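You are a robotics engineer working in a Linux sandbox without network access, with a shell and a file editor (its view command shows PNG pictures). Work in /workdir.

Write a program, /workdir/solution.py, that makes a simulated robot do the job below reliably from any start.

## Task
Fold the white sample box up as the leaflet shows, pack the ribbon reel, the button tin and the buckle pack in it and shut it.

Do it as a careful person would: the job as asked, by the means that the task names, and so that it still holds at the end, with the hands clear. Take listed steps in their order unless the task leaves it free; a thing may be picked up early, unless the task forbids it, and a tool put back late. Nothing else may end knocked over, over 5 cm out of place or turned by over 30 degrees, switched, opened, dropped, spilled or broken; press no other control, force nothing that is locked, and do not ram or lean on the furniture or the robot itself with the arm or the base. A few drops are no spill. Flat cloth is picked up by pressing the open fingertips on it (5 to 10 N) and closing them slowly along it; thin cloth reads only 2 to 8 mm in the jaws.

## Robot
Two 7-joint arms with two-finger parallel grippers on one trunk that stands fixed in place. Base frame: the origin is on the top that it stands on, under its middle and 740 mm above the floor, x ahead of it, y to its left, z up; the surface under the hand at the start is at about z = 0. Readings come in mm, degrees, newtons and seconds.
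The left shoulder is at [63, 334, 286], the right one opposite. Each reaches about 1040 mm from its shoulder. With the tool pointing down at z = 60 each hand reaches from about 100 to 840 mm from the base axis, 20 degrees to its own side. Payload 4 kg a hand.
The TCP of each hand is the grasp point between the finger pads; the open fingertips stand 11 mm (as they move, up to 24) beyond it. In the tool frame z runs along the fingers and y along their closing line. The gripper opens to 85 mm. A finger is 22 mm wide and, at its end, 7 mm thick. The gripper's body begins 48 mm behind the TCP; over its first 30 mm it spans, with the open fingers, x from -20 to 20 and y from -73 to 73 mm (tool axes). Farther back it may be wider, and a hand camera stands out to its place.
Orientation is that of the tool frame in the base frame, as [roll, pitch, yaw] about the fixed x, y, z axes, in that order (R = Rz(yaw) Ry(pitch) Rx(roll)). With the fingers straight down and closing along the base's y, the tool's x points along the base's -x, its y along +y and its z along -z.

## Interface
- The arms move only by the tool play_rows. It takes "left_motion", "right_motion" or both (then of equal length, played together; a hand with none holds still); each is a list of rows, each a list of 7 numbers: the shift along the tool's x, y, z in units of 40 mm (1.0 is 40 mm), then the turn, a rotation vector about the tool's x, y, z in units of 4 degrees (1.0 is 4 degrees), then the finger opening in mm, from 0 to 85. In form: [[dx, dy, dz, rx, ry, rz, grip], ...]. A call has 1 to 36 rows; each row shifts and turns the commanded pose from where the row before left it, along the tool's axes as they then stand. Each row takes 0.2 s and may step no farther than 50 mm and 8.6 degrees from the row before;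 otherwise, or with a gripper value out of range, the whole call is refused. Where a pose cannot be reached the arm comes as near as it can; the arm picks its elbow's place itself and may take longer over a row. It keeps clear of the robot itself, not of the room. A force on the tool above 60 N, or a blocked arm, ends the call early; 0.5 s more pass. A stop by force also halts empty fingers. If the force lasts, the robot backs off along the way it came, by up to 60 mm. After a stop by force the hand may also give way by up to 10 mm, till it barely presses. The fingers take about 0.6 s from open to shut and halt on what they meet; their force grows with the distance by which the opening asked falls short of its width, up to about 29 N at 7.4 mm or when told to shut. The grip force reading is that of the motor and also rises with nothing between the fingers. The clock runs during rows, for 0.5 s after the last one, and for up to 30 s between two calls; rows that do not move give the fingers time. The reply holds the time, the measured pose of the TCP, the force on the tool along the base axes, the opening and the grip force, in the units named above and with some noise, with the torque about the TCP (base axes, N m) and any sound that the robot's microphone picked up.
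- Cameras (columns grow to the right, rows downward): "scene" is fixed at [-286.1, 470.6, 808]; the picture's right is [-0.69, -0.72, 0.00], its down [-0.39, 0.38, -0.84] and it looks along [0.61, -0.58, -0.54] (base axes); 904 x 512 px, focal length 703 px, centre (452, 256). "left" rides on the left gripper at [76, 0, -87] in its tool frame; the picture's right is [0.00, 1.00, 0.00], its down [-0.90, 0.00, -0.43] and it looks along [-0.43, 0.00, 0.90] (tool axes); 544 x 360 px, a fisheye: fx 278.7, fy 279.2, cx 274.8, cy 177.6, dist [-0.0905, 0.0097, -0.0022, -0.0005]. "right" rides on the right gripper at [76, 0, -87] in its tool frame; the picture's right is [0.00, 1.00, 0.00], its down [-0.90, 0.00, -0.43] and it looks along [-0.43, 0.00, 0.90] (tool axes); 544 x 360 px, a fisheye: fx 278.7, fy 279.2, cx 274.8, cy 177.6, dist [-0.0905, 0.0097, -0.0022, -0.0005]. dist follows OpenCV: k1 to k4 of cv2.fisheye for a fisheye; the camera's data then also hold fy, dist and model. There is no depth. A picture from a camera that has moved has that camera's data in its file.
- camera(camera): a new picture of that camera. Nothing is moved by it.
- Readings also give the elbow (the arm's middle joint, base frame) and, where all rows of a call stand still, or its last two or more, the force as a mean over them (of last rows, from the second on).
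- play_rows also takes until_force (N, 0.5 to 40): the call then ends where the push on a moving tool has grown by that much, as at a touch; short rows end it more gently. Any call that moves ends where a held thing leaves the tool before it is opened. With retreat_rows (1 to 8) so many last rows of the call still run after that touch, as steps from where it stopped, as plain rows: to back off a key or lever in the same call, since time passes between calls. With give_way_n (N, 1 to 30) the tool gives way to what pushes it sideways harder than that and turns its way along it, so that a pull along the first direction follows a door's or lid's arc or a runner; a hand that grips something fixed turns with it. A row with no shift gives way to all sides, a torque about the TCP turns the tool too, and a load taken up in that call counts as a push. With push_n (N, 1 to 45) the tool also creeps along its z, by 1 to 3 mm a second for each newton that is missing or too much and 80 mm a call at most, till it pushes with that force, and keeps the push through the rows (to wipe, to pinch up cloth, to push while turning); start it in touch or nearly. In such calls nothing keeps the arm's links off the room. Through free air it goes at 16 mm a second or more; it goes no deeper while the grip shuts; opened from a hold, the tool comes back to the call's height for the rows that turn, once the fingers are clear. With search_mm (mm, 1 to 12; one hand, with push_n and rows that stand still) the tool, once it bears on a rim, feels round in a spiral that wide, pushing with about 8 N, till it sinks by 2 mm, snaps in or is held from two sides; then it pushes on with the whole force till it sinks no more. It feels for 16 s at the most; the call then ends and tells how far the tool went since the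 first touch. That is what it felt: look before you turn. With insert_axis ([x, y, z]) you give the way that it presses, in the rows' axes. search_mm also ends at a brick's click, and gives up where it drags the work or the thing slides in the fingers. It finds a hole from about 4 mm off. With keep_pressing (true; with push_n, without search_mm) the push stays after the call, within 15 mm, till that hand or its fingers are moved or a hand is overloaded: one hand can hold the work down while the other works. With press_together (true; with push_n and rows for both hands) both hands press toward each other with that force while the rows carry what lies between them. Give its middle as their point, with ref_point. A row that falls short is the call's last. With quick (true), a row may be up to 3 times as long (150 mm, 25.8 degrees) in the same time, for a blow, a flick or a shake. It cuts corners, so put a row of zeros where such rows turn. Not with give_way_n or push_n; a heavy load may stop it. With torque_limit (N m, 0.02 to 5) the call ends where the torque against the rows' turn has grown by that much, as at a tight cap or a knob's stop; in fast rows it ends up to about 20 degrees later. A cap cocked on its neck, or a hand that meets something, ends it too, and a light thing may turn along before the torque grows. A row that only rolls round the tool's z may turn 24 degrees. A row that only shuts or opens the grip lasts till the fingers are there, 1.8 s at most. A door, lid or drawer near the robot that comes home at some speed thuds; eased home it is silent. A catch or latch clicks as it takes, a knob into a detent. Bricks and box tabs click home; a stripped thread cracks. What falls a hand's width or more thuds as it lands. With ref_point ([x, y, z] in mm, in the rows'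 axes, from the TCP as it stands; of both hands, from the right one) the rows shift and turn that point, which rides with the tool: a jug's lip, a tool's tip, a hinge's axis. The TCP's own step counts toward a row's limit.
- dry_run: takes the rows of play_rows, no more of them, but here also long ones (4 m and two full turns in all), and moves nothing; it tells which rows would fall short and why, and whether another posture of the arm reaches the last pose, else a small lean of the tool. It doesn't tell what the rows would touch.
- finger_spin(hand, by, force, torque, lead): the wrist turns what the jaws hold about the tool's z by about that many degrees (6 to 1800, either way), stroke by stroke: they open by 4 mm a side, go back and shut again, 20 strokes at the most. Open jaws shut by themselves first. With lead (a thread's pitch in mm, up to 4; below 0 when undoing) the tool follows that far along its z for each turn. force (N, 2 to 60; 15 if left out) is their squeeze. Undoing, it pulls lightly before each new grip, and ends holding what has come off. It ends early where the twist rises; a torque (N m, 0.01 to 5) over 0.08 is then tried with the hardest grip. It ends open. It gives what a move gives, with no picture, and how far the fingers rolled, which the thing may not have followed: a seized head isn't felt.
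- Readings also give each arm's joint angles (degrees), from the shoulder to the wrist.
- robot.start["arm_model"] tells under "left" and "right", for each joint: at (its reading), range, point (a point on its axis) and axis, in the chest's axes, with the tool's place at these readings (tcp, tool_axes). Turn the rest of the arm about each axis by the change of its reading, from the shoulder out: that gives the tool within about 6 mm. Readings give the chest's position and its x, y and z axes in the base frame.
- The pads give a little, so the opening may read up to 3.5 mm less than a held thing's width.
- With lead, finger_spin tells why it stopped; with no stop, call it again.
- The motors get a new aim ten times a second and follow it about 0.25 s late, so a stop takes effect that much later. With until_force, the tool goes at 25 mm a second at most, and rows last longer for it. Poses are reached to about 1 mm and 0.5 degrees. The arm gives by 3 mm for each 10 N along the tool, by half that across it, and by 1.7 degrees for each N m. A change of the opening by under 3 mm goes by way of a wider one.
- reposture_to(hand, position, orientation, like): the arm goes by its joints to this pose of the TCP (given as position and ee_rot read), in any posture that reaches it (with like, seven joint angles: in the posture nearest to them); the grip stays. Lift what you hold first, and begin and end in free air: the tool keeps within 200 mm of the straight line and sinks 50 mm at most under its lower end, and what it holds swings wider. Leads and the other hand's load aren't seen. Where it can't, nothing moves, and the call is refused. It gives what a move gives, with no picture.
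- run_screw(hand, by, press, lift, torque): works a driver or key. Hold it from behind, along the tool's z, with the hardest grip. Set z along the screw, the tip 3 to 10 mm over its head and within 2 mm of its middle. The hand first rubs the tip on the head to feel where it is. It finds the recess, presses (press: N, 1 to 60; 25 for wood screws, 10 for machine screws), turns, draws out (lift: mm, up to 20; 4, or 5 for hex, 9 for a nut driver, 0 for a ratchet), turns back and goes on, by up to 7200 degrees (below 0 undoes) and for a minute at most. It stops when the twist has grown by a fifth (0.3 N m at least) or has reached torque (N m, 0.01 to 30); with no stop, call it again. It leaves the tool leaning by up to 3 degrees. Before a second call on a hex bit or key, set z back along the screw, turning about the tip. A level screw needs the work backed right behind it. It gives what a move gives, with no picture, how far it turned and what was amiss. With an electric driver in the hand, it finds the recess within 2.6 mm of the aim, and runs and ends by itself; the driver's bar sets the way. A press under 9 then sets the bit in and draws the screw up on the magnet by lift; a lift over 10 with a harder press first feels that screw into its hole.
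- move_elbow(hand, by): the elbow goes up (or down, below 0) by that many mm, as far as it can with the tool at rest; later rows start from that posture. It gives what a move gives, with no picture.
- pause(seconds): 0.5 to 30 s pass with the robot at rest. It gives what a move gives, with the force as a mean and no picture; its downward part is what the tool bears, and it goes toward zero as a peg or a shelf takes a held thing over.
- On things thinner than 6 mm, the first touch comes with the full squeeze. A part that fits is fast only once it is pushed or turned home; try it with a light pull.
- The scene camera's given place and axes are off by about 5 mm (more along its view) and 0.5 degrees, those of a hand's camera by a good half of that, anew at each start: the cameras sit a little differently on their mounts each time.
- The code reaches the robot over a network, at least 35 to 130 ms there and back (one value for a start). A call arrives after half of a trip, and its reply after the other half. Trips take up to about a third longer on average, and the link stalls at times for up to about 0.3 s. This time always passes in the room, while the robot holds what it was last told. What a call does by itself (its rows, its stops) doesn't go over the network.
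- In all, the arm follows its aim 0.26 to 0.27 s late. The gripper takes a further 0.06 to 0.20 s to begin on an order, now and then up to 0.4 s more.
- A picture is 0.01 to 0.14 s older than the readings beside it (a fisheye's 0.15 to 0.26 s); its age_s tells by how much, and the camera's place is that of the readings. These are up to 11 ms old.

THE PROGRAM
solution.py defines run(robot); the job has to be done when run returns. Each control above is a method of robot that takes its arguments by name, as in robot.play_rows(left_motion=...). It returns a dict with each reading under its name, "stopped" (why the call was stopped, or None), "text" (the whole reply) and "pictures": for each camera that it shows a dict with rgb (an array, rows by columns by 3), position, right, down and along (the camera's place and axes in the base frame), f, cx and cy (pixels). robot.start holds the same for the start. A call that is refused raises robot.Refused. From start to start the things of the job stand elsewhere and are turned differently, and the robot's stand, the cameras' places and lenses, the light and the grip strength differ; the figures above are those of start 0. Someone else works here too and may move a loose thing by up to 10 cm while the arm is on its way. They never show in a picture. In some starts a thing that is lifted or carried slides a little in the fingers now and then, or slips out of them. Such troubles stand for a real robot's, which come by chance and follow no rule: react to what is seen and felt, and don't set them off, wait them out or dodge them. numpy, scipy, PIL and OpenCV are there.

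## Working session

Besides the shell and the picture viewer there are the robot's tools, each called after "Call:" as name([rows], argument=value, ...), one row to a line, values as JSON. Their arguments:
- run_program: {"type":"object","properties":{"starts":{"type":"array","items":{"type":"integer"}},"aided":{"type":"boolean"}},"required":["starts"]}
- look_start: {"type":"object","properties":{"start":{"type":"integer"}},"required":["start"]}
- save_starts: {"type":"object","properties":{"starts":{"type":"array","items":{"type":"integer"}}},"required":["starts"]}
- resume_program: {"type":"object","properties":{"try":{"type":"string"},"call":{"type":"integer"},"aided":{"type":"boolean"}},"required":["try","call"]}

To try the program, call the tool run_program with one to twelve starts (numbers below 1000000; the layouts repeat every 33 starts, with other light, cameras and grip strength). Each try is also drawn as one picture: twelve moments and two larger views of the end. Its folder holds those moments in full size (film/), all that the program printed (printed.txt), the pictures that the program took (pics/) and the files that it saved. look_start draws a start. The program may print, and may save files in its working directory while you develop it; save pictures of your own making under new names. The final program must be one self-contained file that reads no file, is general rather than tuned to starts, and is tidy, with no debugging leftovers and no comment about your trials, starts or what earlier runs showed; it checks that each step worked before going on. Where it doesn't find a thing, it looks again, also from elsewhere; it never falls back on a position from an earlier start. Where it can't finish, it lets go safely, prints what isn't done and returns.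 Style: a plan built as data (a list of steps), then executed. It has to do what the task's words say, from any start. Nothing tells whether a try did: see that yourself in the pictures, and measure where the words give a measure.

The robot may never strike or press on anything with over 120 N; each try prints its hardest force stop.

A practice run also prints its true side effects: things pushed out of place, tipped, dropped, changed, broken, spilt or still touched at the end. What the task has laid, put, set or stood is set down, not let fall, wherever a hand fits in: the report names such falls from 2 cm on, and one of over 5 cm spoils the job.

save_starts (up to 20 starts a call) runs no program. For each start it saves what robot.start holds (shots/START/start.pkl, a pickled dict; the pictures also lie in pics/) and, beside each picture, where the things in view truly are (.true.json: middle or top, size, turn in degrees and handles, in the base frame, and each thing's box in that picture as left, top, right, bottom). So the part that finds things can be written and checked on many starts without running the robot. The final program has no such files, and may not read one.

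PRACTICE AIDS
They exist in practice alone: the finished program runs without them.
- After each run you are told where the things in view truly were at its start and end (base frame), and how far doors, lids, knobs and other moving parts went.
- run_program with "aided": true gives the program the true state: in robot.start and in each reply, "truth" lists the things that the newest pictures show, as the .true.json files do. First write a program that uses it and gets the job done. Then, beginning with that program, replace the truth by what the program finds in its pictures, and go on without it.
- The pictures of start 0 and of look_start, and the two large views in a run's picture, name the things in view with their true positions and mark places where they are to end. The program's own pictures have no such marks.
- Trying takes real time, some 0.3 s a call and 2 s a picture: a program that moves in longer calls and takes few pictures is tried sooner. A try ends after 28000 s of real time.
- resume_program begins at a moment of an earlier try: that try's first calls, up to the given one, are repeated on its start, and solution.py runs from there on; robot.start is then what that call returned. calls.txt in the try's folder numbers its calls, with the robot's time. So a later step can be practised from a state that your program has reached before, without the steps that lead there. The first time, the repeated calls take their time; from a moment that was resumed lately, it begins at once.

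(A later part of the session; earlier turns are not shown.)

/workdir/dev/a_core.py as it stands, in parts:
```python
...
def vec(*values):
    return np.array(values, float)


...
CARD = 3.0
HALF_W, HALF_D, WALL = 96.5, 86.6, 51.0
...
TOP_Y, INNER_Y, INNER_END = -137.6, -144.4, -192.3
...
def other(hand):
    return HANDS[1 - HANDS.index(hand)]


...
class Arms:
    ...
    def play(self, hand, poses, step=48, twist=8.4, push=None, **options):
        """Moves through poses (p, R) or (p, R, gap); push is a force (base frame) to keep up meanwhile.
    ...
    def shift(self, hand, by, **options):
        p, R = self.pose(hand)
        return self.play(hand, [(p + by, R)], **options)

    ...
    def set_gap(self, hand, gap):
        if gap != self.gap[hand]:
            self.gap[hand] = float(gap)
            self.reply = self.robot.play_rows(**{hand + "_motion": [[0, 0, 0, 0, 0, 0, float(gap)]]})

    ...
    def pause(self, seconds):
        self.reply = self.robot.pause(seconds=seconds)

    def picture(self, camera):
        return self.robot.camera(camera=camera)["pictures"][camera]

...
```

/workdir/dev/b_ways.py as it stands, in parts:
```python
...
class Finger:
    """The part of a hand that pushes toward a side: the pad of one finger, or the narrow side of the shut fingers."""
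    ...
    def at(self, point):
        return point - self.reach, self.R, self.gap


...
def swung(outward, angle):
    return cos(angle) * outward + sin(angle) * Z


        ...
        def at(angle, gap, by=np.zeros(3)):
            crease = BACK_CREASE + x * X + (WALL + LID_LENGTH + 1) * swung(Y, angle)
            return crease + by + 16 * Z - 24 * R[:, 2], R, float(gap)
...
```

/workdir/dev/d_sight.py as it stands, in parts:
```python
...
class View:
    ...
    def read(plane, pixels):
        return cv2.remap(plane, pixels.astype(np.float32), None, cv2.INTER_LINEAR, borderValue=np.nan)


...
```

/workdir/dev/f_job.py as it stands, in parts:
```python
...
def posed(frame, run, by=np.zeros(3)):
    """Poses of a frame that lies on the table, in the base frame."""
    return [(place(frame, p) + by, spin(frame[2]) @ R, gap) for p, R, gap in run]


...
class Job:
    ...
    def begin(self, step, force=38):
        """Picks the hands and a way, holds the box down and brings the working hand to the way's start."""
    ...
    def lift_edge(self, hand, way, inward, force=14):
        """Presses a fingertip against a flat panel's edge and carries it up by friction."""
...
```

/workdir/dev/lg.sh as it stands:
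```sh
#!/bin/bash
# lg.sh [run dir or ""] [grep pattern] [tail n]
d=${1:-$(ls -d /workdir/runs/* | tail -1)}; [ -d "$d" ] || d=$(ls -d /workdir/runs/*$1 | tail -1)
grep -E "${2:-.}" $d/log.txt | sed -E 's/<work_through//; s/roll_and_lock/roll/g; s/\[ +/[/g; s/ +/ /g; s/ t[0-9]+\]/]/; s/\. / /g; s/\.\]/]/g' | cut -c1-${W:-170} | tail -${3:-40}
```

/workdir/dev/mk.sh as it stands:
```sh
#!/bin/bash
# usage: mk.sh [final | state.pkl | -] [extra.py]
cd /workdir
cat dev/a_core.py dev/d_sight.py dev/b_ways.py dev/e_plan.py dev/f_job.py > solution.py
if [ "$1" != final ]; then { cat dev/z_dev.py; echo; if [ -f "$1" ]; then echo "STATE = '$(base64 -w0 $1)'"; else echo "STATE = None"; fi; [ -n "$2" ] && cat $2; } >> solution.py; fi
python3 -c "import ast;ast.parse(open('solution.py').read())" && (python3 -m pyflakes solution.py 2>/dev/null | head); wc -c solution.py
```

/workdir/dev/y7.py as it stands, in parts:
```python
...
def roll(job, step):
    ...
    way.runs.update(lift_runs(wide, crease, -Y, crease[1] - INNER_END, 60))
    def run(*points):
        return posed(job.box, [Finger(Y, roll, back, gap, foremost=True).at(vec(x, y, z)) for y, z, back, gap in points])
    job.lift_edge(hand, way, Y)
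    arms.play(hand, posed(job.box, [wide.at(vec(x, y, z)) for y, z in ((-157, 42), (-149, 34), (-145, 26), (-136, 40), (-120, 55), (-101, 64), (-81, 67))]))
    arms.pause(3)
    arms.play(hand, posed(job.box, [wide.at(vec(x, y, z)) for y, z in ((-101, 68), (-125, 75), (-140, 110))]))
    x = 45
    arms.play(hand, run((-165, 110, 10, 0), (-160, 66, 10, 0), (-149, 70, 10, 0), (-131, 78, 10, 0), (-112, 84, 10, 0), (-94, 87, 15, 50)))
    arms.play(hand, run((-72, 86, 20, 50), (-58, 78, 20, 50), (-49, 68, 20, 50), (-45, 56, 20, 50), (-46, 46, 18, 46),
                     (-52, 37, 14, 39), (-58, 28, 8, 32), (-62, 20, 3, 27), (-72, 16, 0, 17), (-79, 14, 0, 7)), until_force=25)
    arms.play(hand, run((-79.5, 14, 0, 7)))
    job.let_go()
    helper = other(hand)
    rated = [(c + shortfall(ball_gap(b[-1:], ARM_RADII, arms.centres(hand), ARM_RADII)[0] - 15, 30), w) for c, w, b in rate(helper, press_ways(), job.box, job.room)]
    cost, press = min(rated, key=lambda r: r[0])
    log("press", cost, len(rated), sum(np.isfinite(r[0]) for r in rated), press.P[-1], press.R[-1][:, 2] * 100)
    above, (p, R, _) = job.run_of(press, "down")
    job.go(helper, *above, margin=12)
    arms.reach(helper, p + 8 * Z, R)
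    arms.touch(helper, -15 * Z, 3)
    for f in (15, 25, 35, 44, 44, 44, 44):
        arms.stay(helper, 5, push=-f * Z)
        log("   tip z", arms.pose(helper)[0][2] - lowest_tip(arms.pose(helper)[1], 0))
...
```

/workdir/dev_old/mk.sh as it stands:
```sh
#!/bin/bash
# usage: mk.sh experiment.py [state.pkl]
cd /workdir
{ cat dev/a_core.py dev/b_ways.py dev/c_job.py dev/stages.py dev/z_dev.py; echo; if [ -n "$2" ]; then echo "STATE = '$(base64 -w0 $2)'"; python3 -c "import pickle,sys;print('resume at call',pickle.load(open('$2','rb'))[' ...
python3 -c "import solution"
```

```bash
cd /workdir; dev/lg.sh "" . 400 | awk '/\[20[0-9]\]/{f=1} f' | head -18
```

```text
 [200] roll R[44.7 -123.2 101.5] F[0.4 -0.7 0.2] g50 H38 | inner=33 top=12 front=72 lfe=87 rfe=87
 [201] roll R[44.3 -75.5 47.7] F[0.6 4.1 13.6] g24 H38 | inner=118 top=34 front=90 lfe=90 rfe=90
 [202] roll R[44.4 -81.2 42.1] F[1 5.5 18.1] g12 H38 | inner=124 top=49 rs=87
 [203] let_go<roll L[-4.8 58.6 54 ] F[-0.2 -0.6 0.1] g0 | inner=122 top=57
 [204] let_go<roll L[-14.5 75.3 70.1] F[-0.5 -0.8 -0.1] g0 | inner=120 top=60
press inf 32 0 [72 -80.5 81 ] [0 0 -100]
 [205] go<roll L[51 -19.9 91.7] F[-5.3 19.1 -6.8] g0 TEXT arm can: row 12 (row 12: the arm would meet the other arm; short by 8.0 mm and 5.0 degrees)|right_position: [229
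 [206] reach<go L[51.1 -20 91.7] F[-4.7 19.9 -6.1] g0 TEXT he arm can: row 1 (row 1: the arm would meet the other arm; short by 14.0 mm and 7.0 degrees)|right_position: [
 [207] reach<go L[51.1 -20 91.7] F[-5.1 19.1 -7.2] g0 TEXT he arm can: row 1 (row 1: the arm would meet the other arm; short by 13.0 mm and 7.0 degrees)|right_position: [
 [208] reach<go L[51.1 -20 91.6] F[-4.8 19.2 -6.9] g0 TEXT he arm can: row 1 (row 1: the arm would meet the other arm; short by 14.0 mm and 7.0 degrees)|right_position: [
 [209] release L[51.2 -20.1 91.6] F[-4.8 19 -8.2] g0 TEXT he arm can: row 1 (row 1: the arm would meet the other arm; short by 19.0 mm and 0.0 degrees)|right_position: [2
 [210] release R[48.8 -101.1 49.8] F[2.5 -14.3 -16.8] g9 TEXT he arm can: row 2 (row 2: the arm would meet the other arm; short by 38.0 mm and 0.0 degrees)|right joints a
 [211] park<overview L[-42.8 171.7 385.8] F[1.1 0.1 -0.6] g0 | back=-2 box[254 264 -41] tilt2
 [213] park<overview R[159 -130.3 302.4] F[0.2 0.5 0 ] g9 | back=-0 box[360 132 -75]
 fit@215 share 0.17 n607 moved[-2.4 -6.3 0.6] sd[0.7 0.7 0.2] ERR[-105.8 131.5 34.5] front:0/90 top:0/61 inner:0/119
 search moved [-6 -6 -1]
 fit@215 share 0.16 n604 moved[0.6 1.6 0.7] sd[1.2 1 0.4] ERR[-108.7 133.4 33.7] front:0/90 top:0/61 inner:0/119
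 [216] park<overview L[1.5 156.2 389.7] F[-0.2 -0.1 0.6] g0 | 
```

```bash
cd /workdir; python3 - <<'EOF'
s=open('dev/y7.py').read()
a=s.index("    x = 45")
s=s[:a]+'''    arms.play(hand, run((-165, 110, 10, 0), (-160, 66, 10, 0), (-149, 70, 10, 0), (-131, 78, 10, 0), (-112, 84, 10, 0), (-94, 87, 15, 50)))
    arms.play(hand, run((-72, 86, 20, 50), (-58, 78, 20, 50), (-49, 68, 20, 50), (-45, 56, 20, 50), (-46, 46, 18, 46)), until_force=25)
    for pose in run((-50, 36, 14, 41), (-53, 31, 11, 37.5), (-56, 26, 8, 34), (-57.5, 21, 5, 34), (-59, 17, 3, 31), (-59, 13, 1, 31), (-59, 9, 0, 31), (-59, 6, 0, 31), (-59, 3, 0, 31)):
        arms.play(hand, [pose], until_force=25)
    arms.picture(other(hand))
    raise SystemExit
Job.roll_and_lock = roll
'''
open('dev/y8.py','w').write(s)
EOF
dev/mk.sh tmp/s36_174.pkl dev/y8.py
```

```text
203978 solution.py
```

Call:
resume_program(try="049_start36", call=174, aided=true)

```text
start 36: the program ran to its end; ended at 302 s after 40 calls; force stops 0; side effects: trim box is still touched; trim box inner is still touched; picture: runs/057_start36/film.png
truly, at the start (base frame, mm): white sample box middle [295.0, 423.0, 2.0], turned 140.0 degrees; ribbon reel middle [529.0, 639.0, 19.0], turned -120.0 degrees; white sample box inside top [294.0, 422.0, 3.0], turned 140.0 degrees; button tin middle [602.0, 596.0, 18.0], turned -120.0 degrees; buckle pack middle [687.0, 546.0, 18.0], turned -120.0 degrees; white sample box inner wall middle [404.0, 552.0, 2.0], turned to -0.0 degrees (shut 90.0, open 0.0); white sample box wall top middle [386.0, 531.0, 2.0], turned to -0.0 degrees (shut 90.0, open 0.0); sample box leaflet middle [533.0, 175.0, 133.0], turned -138.0 degrees; white sample box front wall middle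 [368.0, 509.0, 2.0], turned to -0.0 degrees (shut 90.0, open 0.0); white sample box left front ear middle [461.0, 430.0, 2.0], turned to -0.0 degrees (shut 90.0, open 0.0); trimmings board middle [611.0, 591.0, 5.0], turned -120.0 degrees; white sample box right front ear middle [274.0, 588.0, 2.0], turned to -0.0 degrees (shut 90.0, open 0.0); white sample box left lid wing middle [237.0, 181.0, 2.0], turned to 0.0 degrees (shut 90.0, open 0.0); white sample box left side middle [388.0, 344.0, 2.0], turned to 0.0 degrees (shut 90.0, open 0.0); white sample box left back ear middle [316.0, 259.0, 2.0], turned to 0.0 degrees (shut 90.0, open 0.0); white sample box right side middle [202.0, 502.0, 2.0], turned to 0.0 degrees (shut 90.0, open 0.0)
truly, at the end (base frame, mm): white sample box middle [257.0, 270.0, 1.0], turned -41.0 degrees; ribbon reel middle [529.0, 639.0, 19.0], turned -120.0 degrees; white sample box inside top [258.0, 271.0, 3.0], turned -41.0 degrees; button tin middle [602.0, 596.0, 18.0], turned -120.0 degrees; buckle pack middle [687.0, 546.0, 18.0], turned -120.0 degrees; white sample box inner wall middle [210.0, 216.0, 36.0], turned to 127.1 degrees (shut 90.0, open 0.0); white sample box front wall middle [200.0, 205.0, 27.0], turned to 90.4 degrees (shut 90.0, open 0.0); white sample box wall top middle [201.0, 206.0, 56.0], turned to 24.8 degrees (shut 90.0, open 0.0); white sample box left front ear middle [151.0, 252.0, 29.0], turned to 89.9 degrees (shut 90.0, open 0.0); white sample box back wall middle [331.0, 355.0, 2.0], turned to 0.4 degrees (shut 90.0, open 0.0); white sample box left back ear middle [261.0, 381.0, 28.0], turned to 84.0 degrees (shut 90.0, open 0.0); white sample box right back ear middle [367.0, 290.0, 28.0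], turned to 82.1 degrees (shut 90.0, open 0.0); white sample box left side middle [183.0, 334.0, 27.0], turned to 86.8 degrees (shut 90.0, open 0.0); white sample box right side middle [331.0, 206.0, 27.0], turned to 86.8 degrees (shut 90.0, open 0.0); white sample box lid middle [401.0, 436.0, 2.0], turned to -0.4 degrees (shut 90.0, open 0.0); white sample box left lid wing middle [319.0, 512.0, 2.0], turned to 0.0 degrees (shut 90.0, open 0.0)
truly, parts that move: white sample box inner wall turns from 90 (shut) to 0 (open) degrees: -0 at the start, -0 to 127.1 on the way, 127.1 at the end; white sample box wall top turns from 90 (shut) to 0 (open) degrees: -0 at the start, -0 to 24.9 on the way, 24.8 at the end; white sample box front wall turns from 90 (shut) to 0 (open) degrees: -0 at the start, -0.1 to 90.5 on the way, 90.4 at the end; white sample box left front ear turns from 90 (shut) to 0 (open) degrees: -0 at the start, -0 to 90.2 on the way, 89.9 at the end; white sample box right front ear turns from 90 (shut) to 0 (open) degrees: -0 at the start, -0 to 91 on the way, 89.9 at the end; white sample box left lid wing turns from 90 (shut) to 0 (open) degrees: 0 at the start, 0 to 0 on the way, 0 at the end; white sample box left side turns from 90 (shut) to 0 (open) degrees: 0 at the start, 0 to 89.2 on the way, 86.8 at the end; white sample box left back ear turns from 90 (shut) to 0 (open) degrees: 0 at the start, 0 to 84.1 on the way, 84 at the end
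calls 214 t301 cpu4 slides 0 maxerr 0.3
```

```bash
cd /workdir; dev/lg.sh "" . 12; ls runs/057*/pics | tail -3
```

```text
 [202] roll R[-19.6 -113 127.3] F[-0 -0.6 0 ] g60 H38 | inner=32 top=6 front=42 lfe=84 rfe=81
 [203] roll R[-19.8 -122.4 101 ] F[-0.8 -0.7 1.8] g50 H37 | inner=42 top=9 front=70 lfe=87 rfe=86
 [204] roll R[-20.1 -73.7 61.3] F[-0.5 -0.8 2.6] g46 H38 | inner=90 top=17 front=90 lfe=90 rfe=91
 [205] roll R[-19.6 -75.2 52.6] F[1 -0.4 3.3] g41 H39 | inner=109 front=88 rfe=89
 [206] roll R[-19.7 -75.2 49.5] F[-1.1 3.5 1 ] g38 H39 | inner=116
 [207] roll R[-19.7 -76 47.3] F[-0.2 2.5 3 ] g35 H38 | inner=124 top=15 front=90
 [208] roll R[-20.2 -75.9 43.9] F[1 1.6 5 ] g34 H39 | inner=126 top=17
 [209] roll R[-20.4 -75.1 40.9] F[-0 2.5 5.8] g31 H38 | top=22
 [210] roll R[-20.1 -74.2 34.9] F[-0.7 5.8 2.9] g32 H38 | 
 [211] roll R[-19.5 -74.7 31.6] F[-0.6 4.2 3 ] g32 H37 | top=25
 [212] roll R[-19.3 -74.8 29.4] F[-1.1 3.7 3.4] g31 H38 | rs=87
 [213] roll R[-19.9 -74.8 26.5] F[0.5 4.8 2 ] g31 H38 | 
223_scene.png
249_left.json
249_left.png
```

```bash
cd /workdir; cat > dev/y9.py <<'EOF'
def roll(job, step):
    arms = job.arms
    hand, way = job.begin(step)
    x = way.runs["near"][0][0][0]; roll = 90 if np.allclose(Finger(Y, 90, 4.5, 60).R, way.start[1]) else -90
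    crease = vec(x, -HALF_D, CARD / 2)
    wide = Finger(Y, roll, 4.5, 60)
    R0 = -HALF_D - INNER_END
    way.runs["lift"] = [wide.at(crease + (R0 - np.interp(a, (0, 15, 58), (0, 1.5, 4))) * swung(-Y, a) - 1.5 * Z) for a in (0, 5, 10, 15, 20, 27, 35, 43, 51, 58)]
    def run(*points):
        return posed(job.box, [Finger(Y, roll, back, gap, foremost=True).at(vec(x, y, z)) for y, z, back, gap in points])
    plain = arms.play
    arms.play = lambda hand, poses, **k: any([plain(hand, [p], **k) for p in poses]) if len(poses) == 9 else plain(hand, poses, **k)
    job.lift_edge(hand, way, Y)
    arms.play = plain
    def rear(*points): return posed(job.box, [Finger(Y, roll, 4.5, gap).at(vec(x, y, z)) for y, z, gap in points])
    for pose in rear((-122, 88, 60), (-102, 91, 60), (-82, 92, 50), (-64, 91, 40), (-52, 82, 30), (-45, 69, 24), (-42, 55, 20), (-42, 46, 20)):
        arms.play(hand, [pose])
    arms.pause(3)
    arms.play(hand, rear((-45, 69, 20), (-64, 93, 20), (-100, 115, 20)))
    arms.play(hand, run((-150, 115, 10, 50), (-135, 80, 10, 50), (-112, 84, 12, 50), (-94, 87, 15, 50)))
    for pose in run((-72, 86, 20, 50), (-58, 78, 20, 50), (-49, 68, 20, 50), (-45, 56, 20, 50), (-46, 46, 18, 46), (-50, 36, 14, 41), (-56, 26, 8, 34), (-60, 17, 3, 30), (-64, 10, 0, 26), (-70, 8, 0, 19), (-78, 8, 0, 10), (-83, 8, 0, 0)):
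        arms.play(hand, [pose], until_force=25)
    arms.set_gap(hand, 30)
    arms.shift(hand, 70 * Z)
    raise SystemExit
Job.roll_and_lock = roll
EOF
dev/mk.sh tmp/s36_174.pkl dev/y9.py
```

```text
203843 solution.py
```

Call:
resume_program(try="049_start36", call=174, aided=true)

```text
start 36: the program ran to its end; ended at 348 s after 92 calls; force stops 0; side effects: trim box is still touched; picture: runs/058_start36/film.png
truly, at the start (base frame, mm): white sample box middle [295.0, 423.0, 2.0], turned 140.0 degrees; ribbon reel middle [529.0, 639.0, 19.0], turned -120.0 degrees; white sample box inside top [294.0, 422.0, 3.0], turned 140.0 degrees; button tin middle [602.0, 596.0, 18.0], turned -120.0 degrees; buckle pack middle [687.0, 546.0, 18.0], turned -120.0 degrees; white sample box inner wall middle [404.0, 552.0, 2.0], turned to -0.0 degrees (shut 90.0, open 0.0); white sample box wall top middle [386.0, 531.0, 2.0], turned to -0.0 degrees (shut 90.0, open 0.0); sample box leaflet middle [533.0, 175.0, 133.0], turned -138.0 degrees; white sample box front wall middle [368.0, 509.0, 2.0], turned to -0.0 degrees (shut 90.0, open 0.0); white sample box left front ear middle [461.0, 430.0, 2.0], turned to -0.0 degrees (shut 90.0, open 0.0); trimmings board middle [611.0, 591.0, 5.0], turned -120.0 degrees; white sample box right front ear middle [274.0, 588.0, 2.0], turned to -0.0 degrees (shut 90.0, open 0.0); white sample box left lid wing middle [237.0, 181.0, 2.0], turned to 0.0 degrees (shut 90.0, open 0.0); white sample box left side middle [388.0, 344.0, 2.0], turned to 0.0 degrees (shut 90.0, open 0.0); white sample box left back ear middle [316.0, 259.0, 2.0], turned to 0.0 degrees (shut 90.0, open 0.0); white sample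 box right side middle [202.0, 502.0, 2.0], turned to 0.0 degrees (shut 90.0, open 0.0)
truly, at the end (base frame, mm): white sample box middle [257.0, 271.0, 1.0], turned -41.0 degrees; ribbon reel middle [529.0, 639.0, 19.0], turned -120.0 degrees; white sample box inside top [258.0, 273.0, 3.0], turned -41.0 degrees; button tin middle [602.0, 596.0, 18.0], turned -120.0 degrees; buckle pack middle [687.0, 546.0, 18.0], turned -120.0 degrees; white sample box wall top middle [202.0, 208.0, 53.0], turned to 79.3 degrees (shut 90.0, open 0.0); white sample box back wall middle [331.0, 356.0, 2.0], turned to 0.4 degrees (shut 90.0, open 0.0); white sample box left back ear middle [262.0, 381.0, 27.0], turned to 84.0 degrees (shut 90.0, open 0.0); white sample box inner wall middle [205.0, 211.0, 29.0], turned to 99.8 degrees (shut 90.0, open 0.0); white sample box front wall middle [200.0, 206.0, 27.0], turned to 89.6 degrees (shut 90.0, open 0.0); white sample box right back ear middle [366.0, 293.0, 27.0], turned to 82.0 degrees (shut 90.0, open 0.0); white sample box left front ear middle [152.0, 253.0, 27.0], turned to 89.6 degrees (shut 90.0, open 0.0); white sample box left side middle [184.0, 335.0, 27.0], turned to 90.1 degrees (shut 90.0, open 0.0); white sample box right front ear middle [253.0, 165.0, 27.0], turned to 89.6 degrees (shut 90.0, open 0.0); white sample box right side middle [330.0, 208.0, 27.0], turned to 90.1 degrees (shut 90.0, open 0.0); white sample box lid middle [401.0, 437.0, 2.0], turned to -0.5 degrees (shut 90.0, open 0.0)
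truly, parts that move: white sample box inner wall turns from 90 (shut) to 0 (open) degrees: -0 at the start, -1.6 to 106.7 on the way, 99.8 at the end; white sample box wall top turns from 90 (shut) to 0 (open) degrees: -0 at the start, -0 to 97.5 on the way, 79.3 at the end; white sample box front wall turns from 90 (shut) to 0 (open) degrees: -0 at the start, -0 to 90.6 on the way, 89.6 at the end; white sample box left front ear turns from 90 (shut) to 0 (open) degrees: -0 at the start, -0 to 92.2 on the way, 89.6 at the end; white sample box right front ear turns from 90 (shut) to 0 (open) degrees: -0 at the start, -0 to 93.7 on the way, 89.6 at the end; white sample box left lid wing turns from 90 (shut) to 0 (open) degrees: 0 at the start, 0 to 0 on the way, 0 at the end; white sample box left side turns from 90 (shut) to 0 (open) degrees: 0 at the start, 0 to 90.2 on the way, 90.1 at the end; white sample box left back ear turns from 90 (shut) to 0 (open) degrees: 0 at the start, 0 to 84.1 on the way, 84 at the end
calls 266 t348 cpu6 slides 0 maxerr 0.8
```

```bash
cd /workdir; dev/lg.sh "" . 400 | awk '/touch<lift/{f=1} f' | head -42
```

```text
(no output)
```

```bash
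cd /workdir; dev/lg.sh 058_start36 . 400 | grep -n -E "lift_edge|roll|!!|==" | cut -c1-150 | head -70
```

```text
12: [190] begin<roll R[-18.7 -174.8 46.1] F[-0.3 -0.4 0.1] g60 H39 | 
15: [193] <lambda><lift_edge R[-21 -163.5 20.8] F[-0.5 -5.6 5.4] g62 H39 | 
16: [194] <lambda><lift_edge R[-21 -162.8 20.4] F[-0.3 -10 3.3] g62 H38 | 
17: [195] <lambda><lift_edge R[-21 -162.4 20.2] F[0.3 -12.7 5.7] g63 H39 | 
18: [196] <lambda><lift_edge R[-21.1 -162.1 28.7] F[-0 -12.9 -0.1] g63 H39 | inner=3 top=3 front=2
19: [197] <lambda><lift_edge R[-21.1 -159.4 40.5] F[0.3 -11.5 2.2] g63 H38 | inner=8 top=8 front=3
20: [198] <lambda><lift_edge R[-21.2 -157 49.5] F[-0.2 -10 1.5] g63 H38 | inner=10 top=10 front=6
21: [199] <lambda><lift_edge R[-21.1 -153.1 57.6] F[0.1 -10.2 3.4] g63 H39 | inner=12 top=13 front=8
22: [200] <lambda><lift_edge R[-21 -148 69.5] F[-1.3 -8.4 2.2] g62 H38 | front=14
23: [201] <lambda><lift_edge R[-21 -140 80.9] F[-1.3 -5.9 1.7] g62 H39 | inner=14 top=18 front=19
24: [202] <lambda><lift_edge R[-20.1 -127.8 92.4] F[-0.3 0 0.6] g61 H38 | inner=-2 top=2 front=3
25: [203] <lambda><lift_edge R[-20.7 -121.1 100.7] F[0.1 0.5 -0.5] g61 H38 | 
26: [204] <lambda><lift_edge R[-21.5 -110.7 107.8] F[-0.3 0.2 -0.5] g61 H38 | 
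27: [205] <lambda><lift_edge R[-21.1 -131.2 133.4] F[0.4 0.2 -0.1] g61 H38 | 
58: [242] <lambda><roll R[-19.7 -93.8 109.3] F[0.7 -1.8 1.1] g60 H37 | front=59 rfe=85 ls=87 rs=85
59: [243] <lambda><roll R[-20.2 -73.3 112.6] F[0.1 -2 0.9] g60 H38 | inner=7 top=12 front=73 lfe=88 rfe=87
60: [244] <lambda><roll R[-20.5 -58.8 114 ] F[-0.9 -1.3 0.3] g50 H39 | inner=6 top=10 front=87 lfe=89 rfe=89
61: [245] <lambda><roll R[-19.8 -47.1 114.7] F[-0.4 -3.9 0.5] g41 H40 | inner=11 top=17 front=91 rfe=91
62: [246] <lambda><roll R[-20.4 -38.6 107.5] F[0.5 -3.7 1.9] g31 H38 | inner=13 top=36
63: [247] <lambda><roll R[-20.4 -33.2 95.8] F[-0.9 -2 3.9] g24 H38 | top=56 lfe=92 rfe=94
64: [248] <lambda><roll R[-20.1 -32.1 80.2] F[-1.2 1.1 4.3] g20 H38 | top=78 rs=88
65: [249] <lambda><roll R[-19.9 -34.6 70.2] F[-1.8 1 3.6] g20 H38 | inner=12 top=94 front=88 lfe=90 rfe=90 ls=90 rs=90
66: [250] pause<roll R[-19.8 -34.6 70.2] F[-1.6 1 2.9] g20 H39 | 
67: [251] <lambda><roll R[-19.5 -93.1 137.7] F[0.1 -1 0.2] g20 H38 | inner=1 top=53 front=50 lfe=87 rfe=87
68: [252] <lambda><roll R[-21.1 -123.4 101 ] F[-0.5 0.4 0.6] g50 H38 | top=56 front=62
69: [253] <lambda><roll R[-19.7 -102.8 97.4] F[0.8 -0.1 0 ] g50 H39 | top=61 front=72
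70: [254] <lambda><roll R[-19.9 -88.6 88.7] F[-0.9 -0.1 -0.1] g50 H38 | inner=3 top=69 front=78 lfe=89 rfe=89
71: [255] <lambda><roll R[-19.5 -80.1 78.5] F[-1.8 0.6 1.4] g50 H38 | top=77 front=82
72: [256] <lambda><roll R[-20.4 -75.1 67.3] F[0.3 -0.4 0.7] g50 H39 | inner=6 top=87 front=84
73: [257] <lambda><roll R[-20.9 -74.5 60.4] F[-0 0.9 3 ] g46 H37 | top=95 front=86
74: [258] <lambda><roll R[-21.1 -75.1 56.1] F[-1.1 2.2 5.9] g40 H38 | inner=18 top=97
75: [259] <lambda><roll R[-19.2 -75.5 46.6] F[-1.3 2.2 5.4] g34 H38 | inner=40 front=88
76: [260] <lambda><roll R[-18.8 -76.9 38.5] F[0.8 1.8 4.5] g31 H39 | inner=54
77: [261] <lambda><roll R[-19.9 -76.3 33.9] F[0.6 2.8 4.5] g26 H39 | inner=62
78: [262] <lambda><roll R[-20 -76 33.8] F[1.3 5.4 5.6] g24 H38 | inner=65 top=95
79: [263] <lambda><roll R[-19.6 -81.3 34.8] F[-0.4 8 7.5] g14 H37 | inner=101 top=72
80: [264] <lambda><roll R[-19.8 -83.4 34.3] F[2.9 5.6 12.9] g9 H39 | inner=107 front=90
81: [265] set_gap<roll R[-19.8 -83.4 34.4] F[0.1 0.3 0 ] g30 H39 | inner=100 top=79
82: [266] <lambda><roll R[-20.9 -89.1 95.7] F[0.2 0.2 0.1] g30 H38 | 
```

```bash
cd /workdir; dev/lg.sh 058_start36 . 400 | sed -n '44,57p' | sed 's/<lambda><//' | cut -c1-130; grep -c HEARD runs/058_start36/log.txt
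```

```text
 [228] <lambda> R[-20 -171.7 24.4] F[0 0.3 0.3] g61 H38 | 
 [229] <lambda> R[-20 -171.5 24.5] F[0.5 1.1 0.2] g61 H38 | 
 [230] <lambda> R[-20.7 -170.4 21.4] F[0.6 0.5 0.3] g61 H38 touch | 
 [231] <lambda> R[-20.4 -163.1 20.7] F[0.4 -6.1 4.8] g61 H38 | 
 [232] <lambda> R[-20.7 -162.1 20.3] F[-0.2 -11.7 5.1] g62 H39 | 
 [233] <lambda> R[-20.6 -163.3 23.3] F[0.1 -1.9 -0.4] g60 H38 STOP stopped in row 1 (right hand): the held thing left the tool; th
 [234] <lambda> R[-20.8 -160.7 40.1] F[0.9 -5 -0.3] g60 H38 | inner=2 top=6 front=9
 [235] <lambda> R[-20.5 -158 49.1] F[0.6 -5.9 -0.2] g61 H38 | inner=5 top=9 front=11
 [236] <lambda> R[-20.5 -154.2 57.4] F[2.7 -6.4 0.6] g61 H39 | inner=7 top=11 front=14
 [237] <lambda> R[-20.9 -147.8 70.2] F[1.1 -4.6 0.7] g60 H39 | inner=10 top=14 front=19
 [238] <lambda> R[-20.5 -140.4 80 ] F[0.6 -4.2 1.6] g60 H37 | front=24
 [239] <lambda> R[-20.7 -130.2 92.5] F[-0.7 -2.5 0.2] g60 H38 | front=34 rs=87
 [240] <lambda> R[-20.6 -120.4 101.2] F[0.9 -2 -0.1] g60 H38 | front=41 rfe=82
 [241] <lambda> R[-20.6 -110 107.9] F[0.2 -3.3 2.8] g60 H38 | front=48 lfe=85
0
```

```bash
cd /workdir; dev/lg.sh 049_start33 . 600 | awk '/== swing/{f=1} f' | grep -v -E "go<|reach<|come_down|let_go|hold<|stay<" | cut -c1-165 | head -40
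```

```text
== swing up: lid at call 356, box [437.2 -80.5 60.7]
 [359] park<make_room L[235.2 154.7 299.8] F[-0.7 -0.8 0.7] g0 | 
 fit@363 share 0.78 n628 moved[-1.1 -0.2 -0.1] sd[0.5 0.4 0.1] ERR[-0.8 1.2 -0.5] inner:92/85
 fit@372 share 0.81 n532 moved[1.2 0.1 0.1] sd[0.4 0.4 0.1] ERR[0.4 1.4 -0.4] inner:93/85
 [373] begin<swing_up L[-0.3 309.2 91.8] F[-0 -0.1 0 ] g57 H21 | 
 [374] swing_up L[-0.4 309.6 41.4] F[0.3 0.1 0.5] g57 H21 | 
 [375] swing_up L[-0 300.8 41.8] F[0.6 -2.2 -0.4] g3 H22 | flap=89
 [376] close<swing_up L[-0 300.8 41.8] F[0.4 -2.8 0 ] g3 H22 | 
 [377] swing_up L[0.2 193.8 226.7] F[-0.3 -1.7 -3.3] g3 H22 | rbe=87 lid=8 flap=28 back=54
 [378] pause<swing_up L[0.3 193.7 226.8] F[-0 -1.1 -3.9] g3 H21 | 
 [379] set_gap<swing_up L[0.2 193.8 227.3] F[0 -0 -0.4] g60 H22 | rbe=83 flap=57 back=14
 [380] swing_up L[0.2 194.2 277.6] F[-0.4 -0.2 -0.2] g60 H21 | lid=-3
 favours 0.60
 fit@383 share 0.73 n521 moved[0.7 -0.2 0 ] sd[0.6 0.5 0.1] ERR[1.1 1.2 0.6] back:8/14 lid:5/-3
== stand up: back at call 383, box [438.1 -80.8 60.6]
 fit@389 share 0.63 n717 moved[-1 -0.2 -0.1] sd[0.5 0.4 0.1] ERR[1.1 1 0.5] lid:6/-3
 fit@398 share 0.62 n416 moved[0.6 -0.3 -0 ] sd[0.7 0.5 0.1] ERR[0.7 0.8 0.5] back:8/15
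 [399] begin<stand_up L[37.8 364.6 178.8] F[0.3 -0.7 -0.5] g0 H19 | 
 [400] stand_up L[36.8 78 114.6] F[-0.7 -0.4 0.5] g0 H20 | back=20 rfe=91 box[442 -85 60]
 [401] pause<stand_up L[36.6 78.2 115 ] F[0 0.1 0.1] g0 H19 | 
 [402] stand_up L[38 270.6 259.5] F[1 -0.5 0.3] g0 H19 | flap=72
 favours -0.66
!! stand_up: Trouble the back has not stayed where it should
 [406] release L[37.7 270.4 259.5] F[-0 0.1 0.3] g0 H18 | 
 [409] park<overview L[169.1 151.9 390.7] F[0.3 -0.4 -0.9] g0 | 
 [411] park<overview R[8.1 -144.8 301.8] F[0.3 -0.4 -1 ] g0 | 
 fit@413 share 0.70 n710 moved[1.6 -1.5 -0.8] sd[0.4 0.4 0.2] ERR[-1.6 1.2 -0.3] inner:93/87 back:13/20 lid:7/-1 flap:52/72
== stand up: back at call 413, box [439.4 -82.8 59.7]
 fit@417 share 0.71 n634 moved[-0.2 0.1 -0.1] sd[0.4 0.4 0.1] ERR[-1.8 1.3 -0.4] back:13/20 lid:8/-1
 fit@426 share 0.53 n417 moved[1.8 -0.4 0.3] sd[0.7 0.5 0.2] ERR[0.1 0.9 -0.1] back:10/20 flap:52/72
 [427] begin<stand_up L[38.1 363.7 178.8] F[0.8 0 0.9] g0 H19 | 
 [428] stand_up L[36.5 79.7 115.4] F[0 2.1 2 ] g0 H20 | top=92 inner=88 rbe=90 lid=28 back=90
 [429] pause<stand_up L[36.5 79.6 115.8] F[0.3 2.1 1.4] g0 H20 | 
 [430] stand_up L[37.8 270.5 258.9] F[-0.3 -0.7 -0.1] g0 H20 | rbe=86 lid=11 lbe=86
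 favours -0.15
!! stand_up: Trouble the back has not stayed where it should
 [434] release L[37.8 270.1 258.9] F[0 -0.2 -0 ] g0 H20 | 
 [437] park<overview L[86.9 83 390.8] F[0 0.1 -0.4] g0 | back=40
 [439] park<overview R[9.1 -141.1 299.8] F[0.3 -0.4 -0.3] g0 | 
 fit@441 share 0.55 n735 moved[-1.5 0.8 -0.6] sd[0.4 0.4 0.2] ERR[-1.5 1.7 0.3] flap:51/71
```

```bash
cd /workdir; cat dev/x6.py | sed -n 1,82p | cut -c1-170
```

```text
def flap_ways(swing=60):
    ways = []
    for x in (0, -40, 40):
        for roll in (90, -90):
            R = downward(roll + 90)
            def at(a, gap, up=0):
                crease = BACK_CREASE + x * X + (FLAP_Y - HALF_D + 1) * swung(Y, a)
                return crease + (16 + 24 + up) * Z, R, gap
            ways.append(Way(0, near=[at(0, 40, 50), at(0, 40)], swing=[at(a, 0) for a in np.linspace(0, swing, 9)], away=[at(swing, 60), at(swing, 60, 50)]))
    return ways


def back(job, ways, holds):
    arms = job.arms
    hand, way = job.begin(flap_ways(SWING), holds, 20)
    arms.play(hand, job.posed(way.runs["near"]))
    arms.set_gap(hand, 0)
    job.note("gripped", hand, arms.reply[hand + "_finger_gap"])
    for k in range(1, len(way.runs["swing"]), 4):
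        arms.play(hand, job.posed(way.runs["swing"][k:k + 4]))
        arms.picture("scene")
        job.note("swing", hand, arms.reply[hand + "_finger_gap"])
    arms.pause(3)
    arms.set_gap(hand, 60)
    arms.play(hand, job.posed(way.runs["away"]))
    job.let_go()
    arms.picture("scene")
    job.note("away", hand)


def shut(job, ways, holds):
    arms = job.arms
    ways = [w for w in ways if w.P[0][0] == 0] or ways
    hand, way = job.begin(ways, holds, 20)
    x = way.P[0][0]
    finger = Finger(-Y, 0 if np.allclose(Finger(-Y, 0, 10).R, way.R[0]) else 180, 10)
    arms.play(hand, job.posed([finger.at(lid_tip(x, 20, 20) + 70 * Y + h * Z) for h in (140, 0)]))
    arms.play(hand, job.posed([finger.at(lid_tip(x, a, 30 + max(0, a - 50) * 0.5) - 3 * Y) for a in (25, 32, 40, 50, 60, 70, 80, 90, 100)]))
    def at(a, s):
        return finger.at(LID_HINGE + x * X + s * swung(Y, a) + CARD / 2 * swung(Y, a - 90))
    def look(what, h=hand):
        arms.pause(0.5)
        f = vec(*arms.reply[h + "_mean force"]) @ spin(job.box[2])
        arms.picture("scene")
        job.note(what, h, np.round(f, 2).tolist())
    arms.play(hand, job.posed([at(a, s) for a, s in ((110, 90), (116, 65), (122, 45), (130, 42), (140, 42))])); look("140")
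    guide = other(hand)
    job.let_go()
    options = []
    for roll in (0, 180, 90, -90):
        g = Finger(Y, roll, 25)
        if roll % 180: g.reach[1] += 7
        crease = LID_HINGE + (FLAP_Y - LID_Y) * swung(Y, 162)
        sweep = [g.at(crease + 30 * swung(Y, a) + CARD / 2 * swung(Y, a - 90)) for a in np.arange(190, 268, 11)]
        options.append(Way(0 if roll % 180 == 0 else 1, near=[(sweep[0][0] + vec(0, -60, 0), g.R, 0.0)], sweep=sweep))
    gw = rate(guide, options, job.box, job.room)[0][1]
    job.go(guide, *job.posed(gw.runs["near"])[0])
    arms.play(hand, job.posed([at(a, s) for a, s in ((150, 44), (156, 45), (161, 46))])); look("161")
    job.from_truth()
    arms.play(guide, job.posed(gw.runs["sweep"])); look("guided", guide)
    arms.picture(guide)
    for a in (165, 169, 172):
        arms.play(hand, job.posed([at(a, 46)]), until_force=10); look(str(a))
    arms.shift(guide, spin(job.box[2]) @ vec(0, -50, 20)); look("guide off")
    for a in (176, 181):
        arms.play(hand, job.posed([at(a, 46)]), until_force=10); look(str(a))
    arms.shift(hand, 40 * Z); arms.pause(3); look("free")
    job.from_truth()
    arms.play(hand, job.posed([(at(180, 145)[0] + 60 * Z, finger.R, 0)]))
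    arms.touch(hand, -70 * Z, 8); look("front press")
    arms.pause(20); look("held")
    arms.shift(hand, 60 * Z); arms.pause(1); look("free")
    arms.pause(15); look("later")


SWING = 60
def run(robot):
    job = make_job(robot); job.from_truth()
    S = stages()
    for name, ways, holds in S[-2:]:
        job.from_truth()
        globals()[name](job, ways, holds)
```

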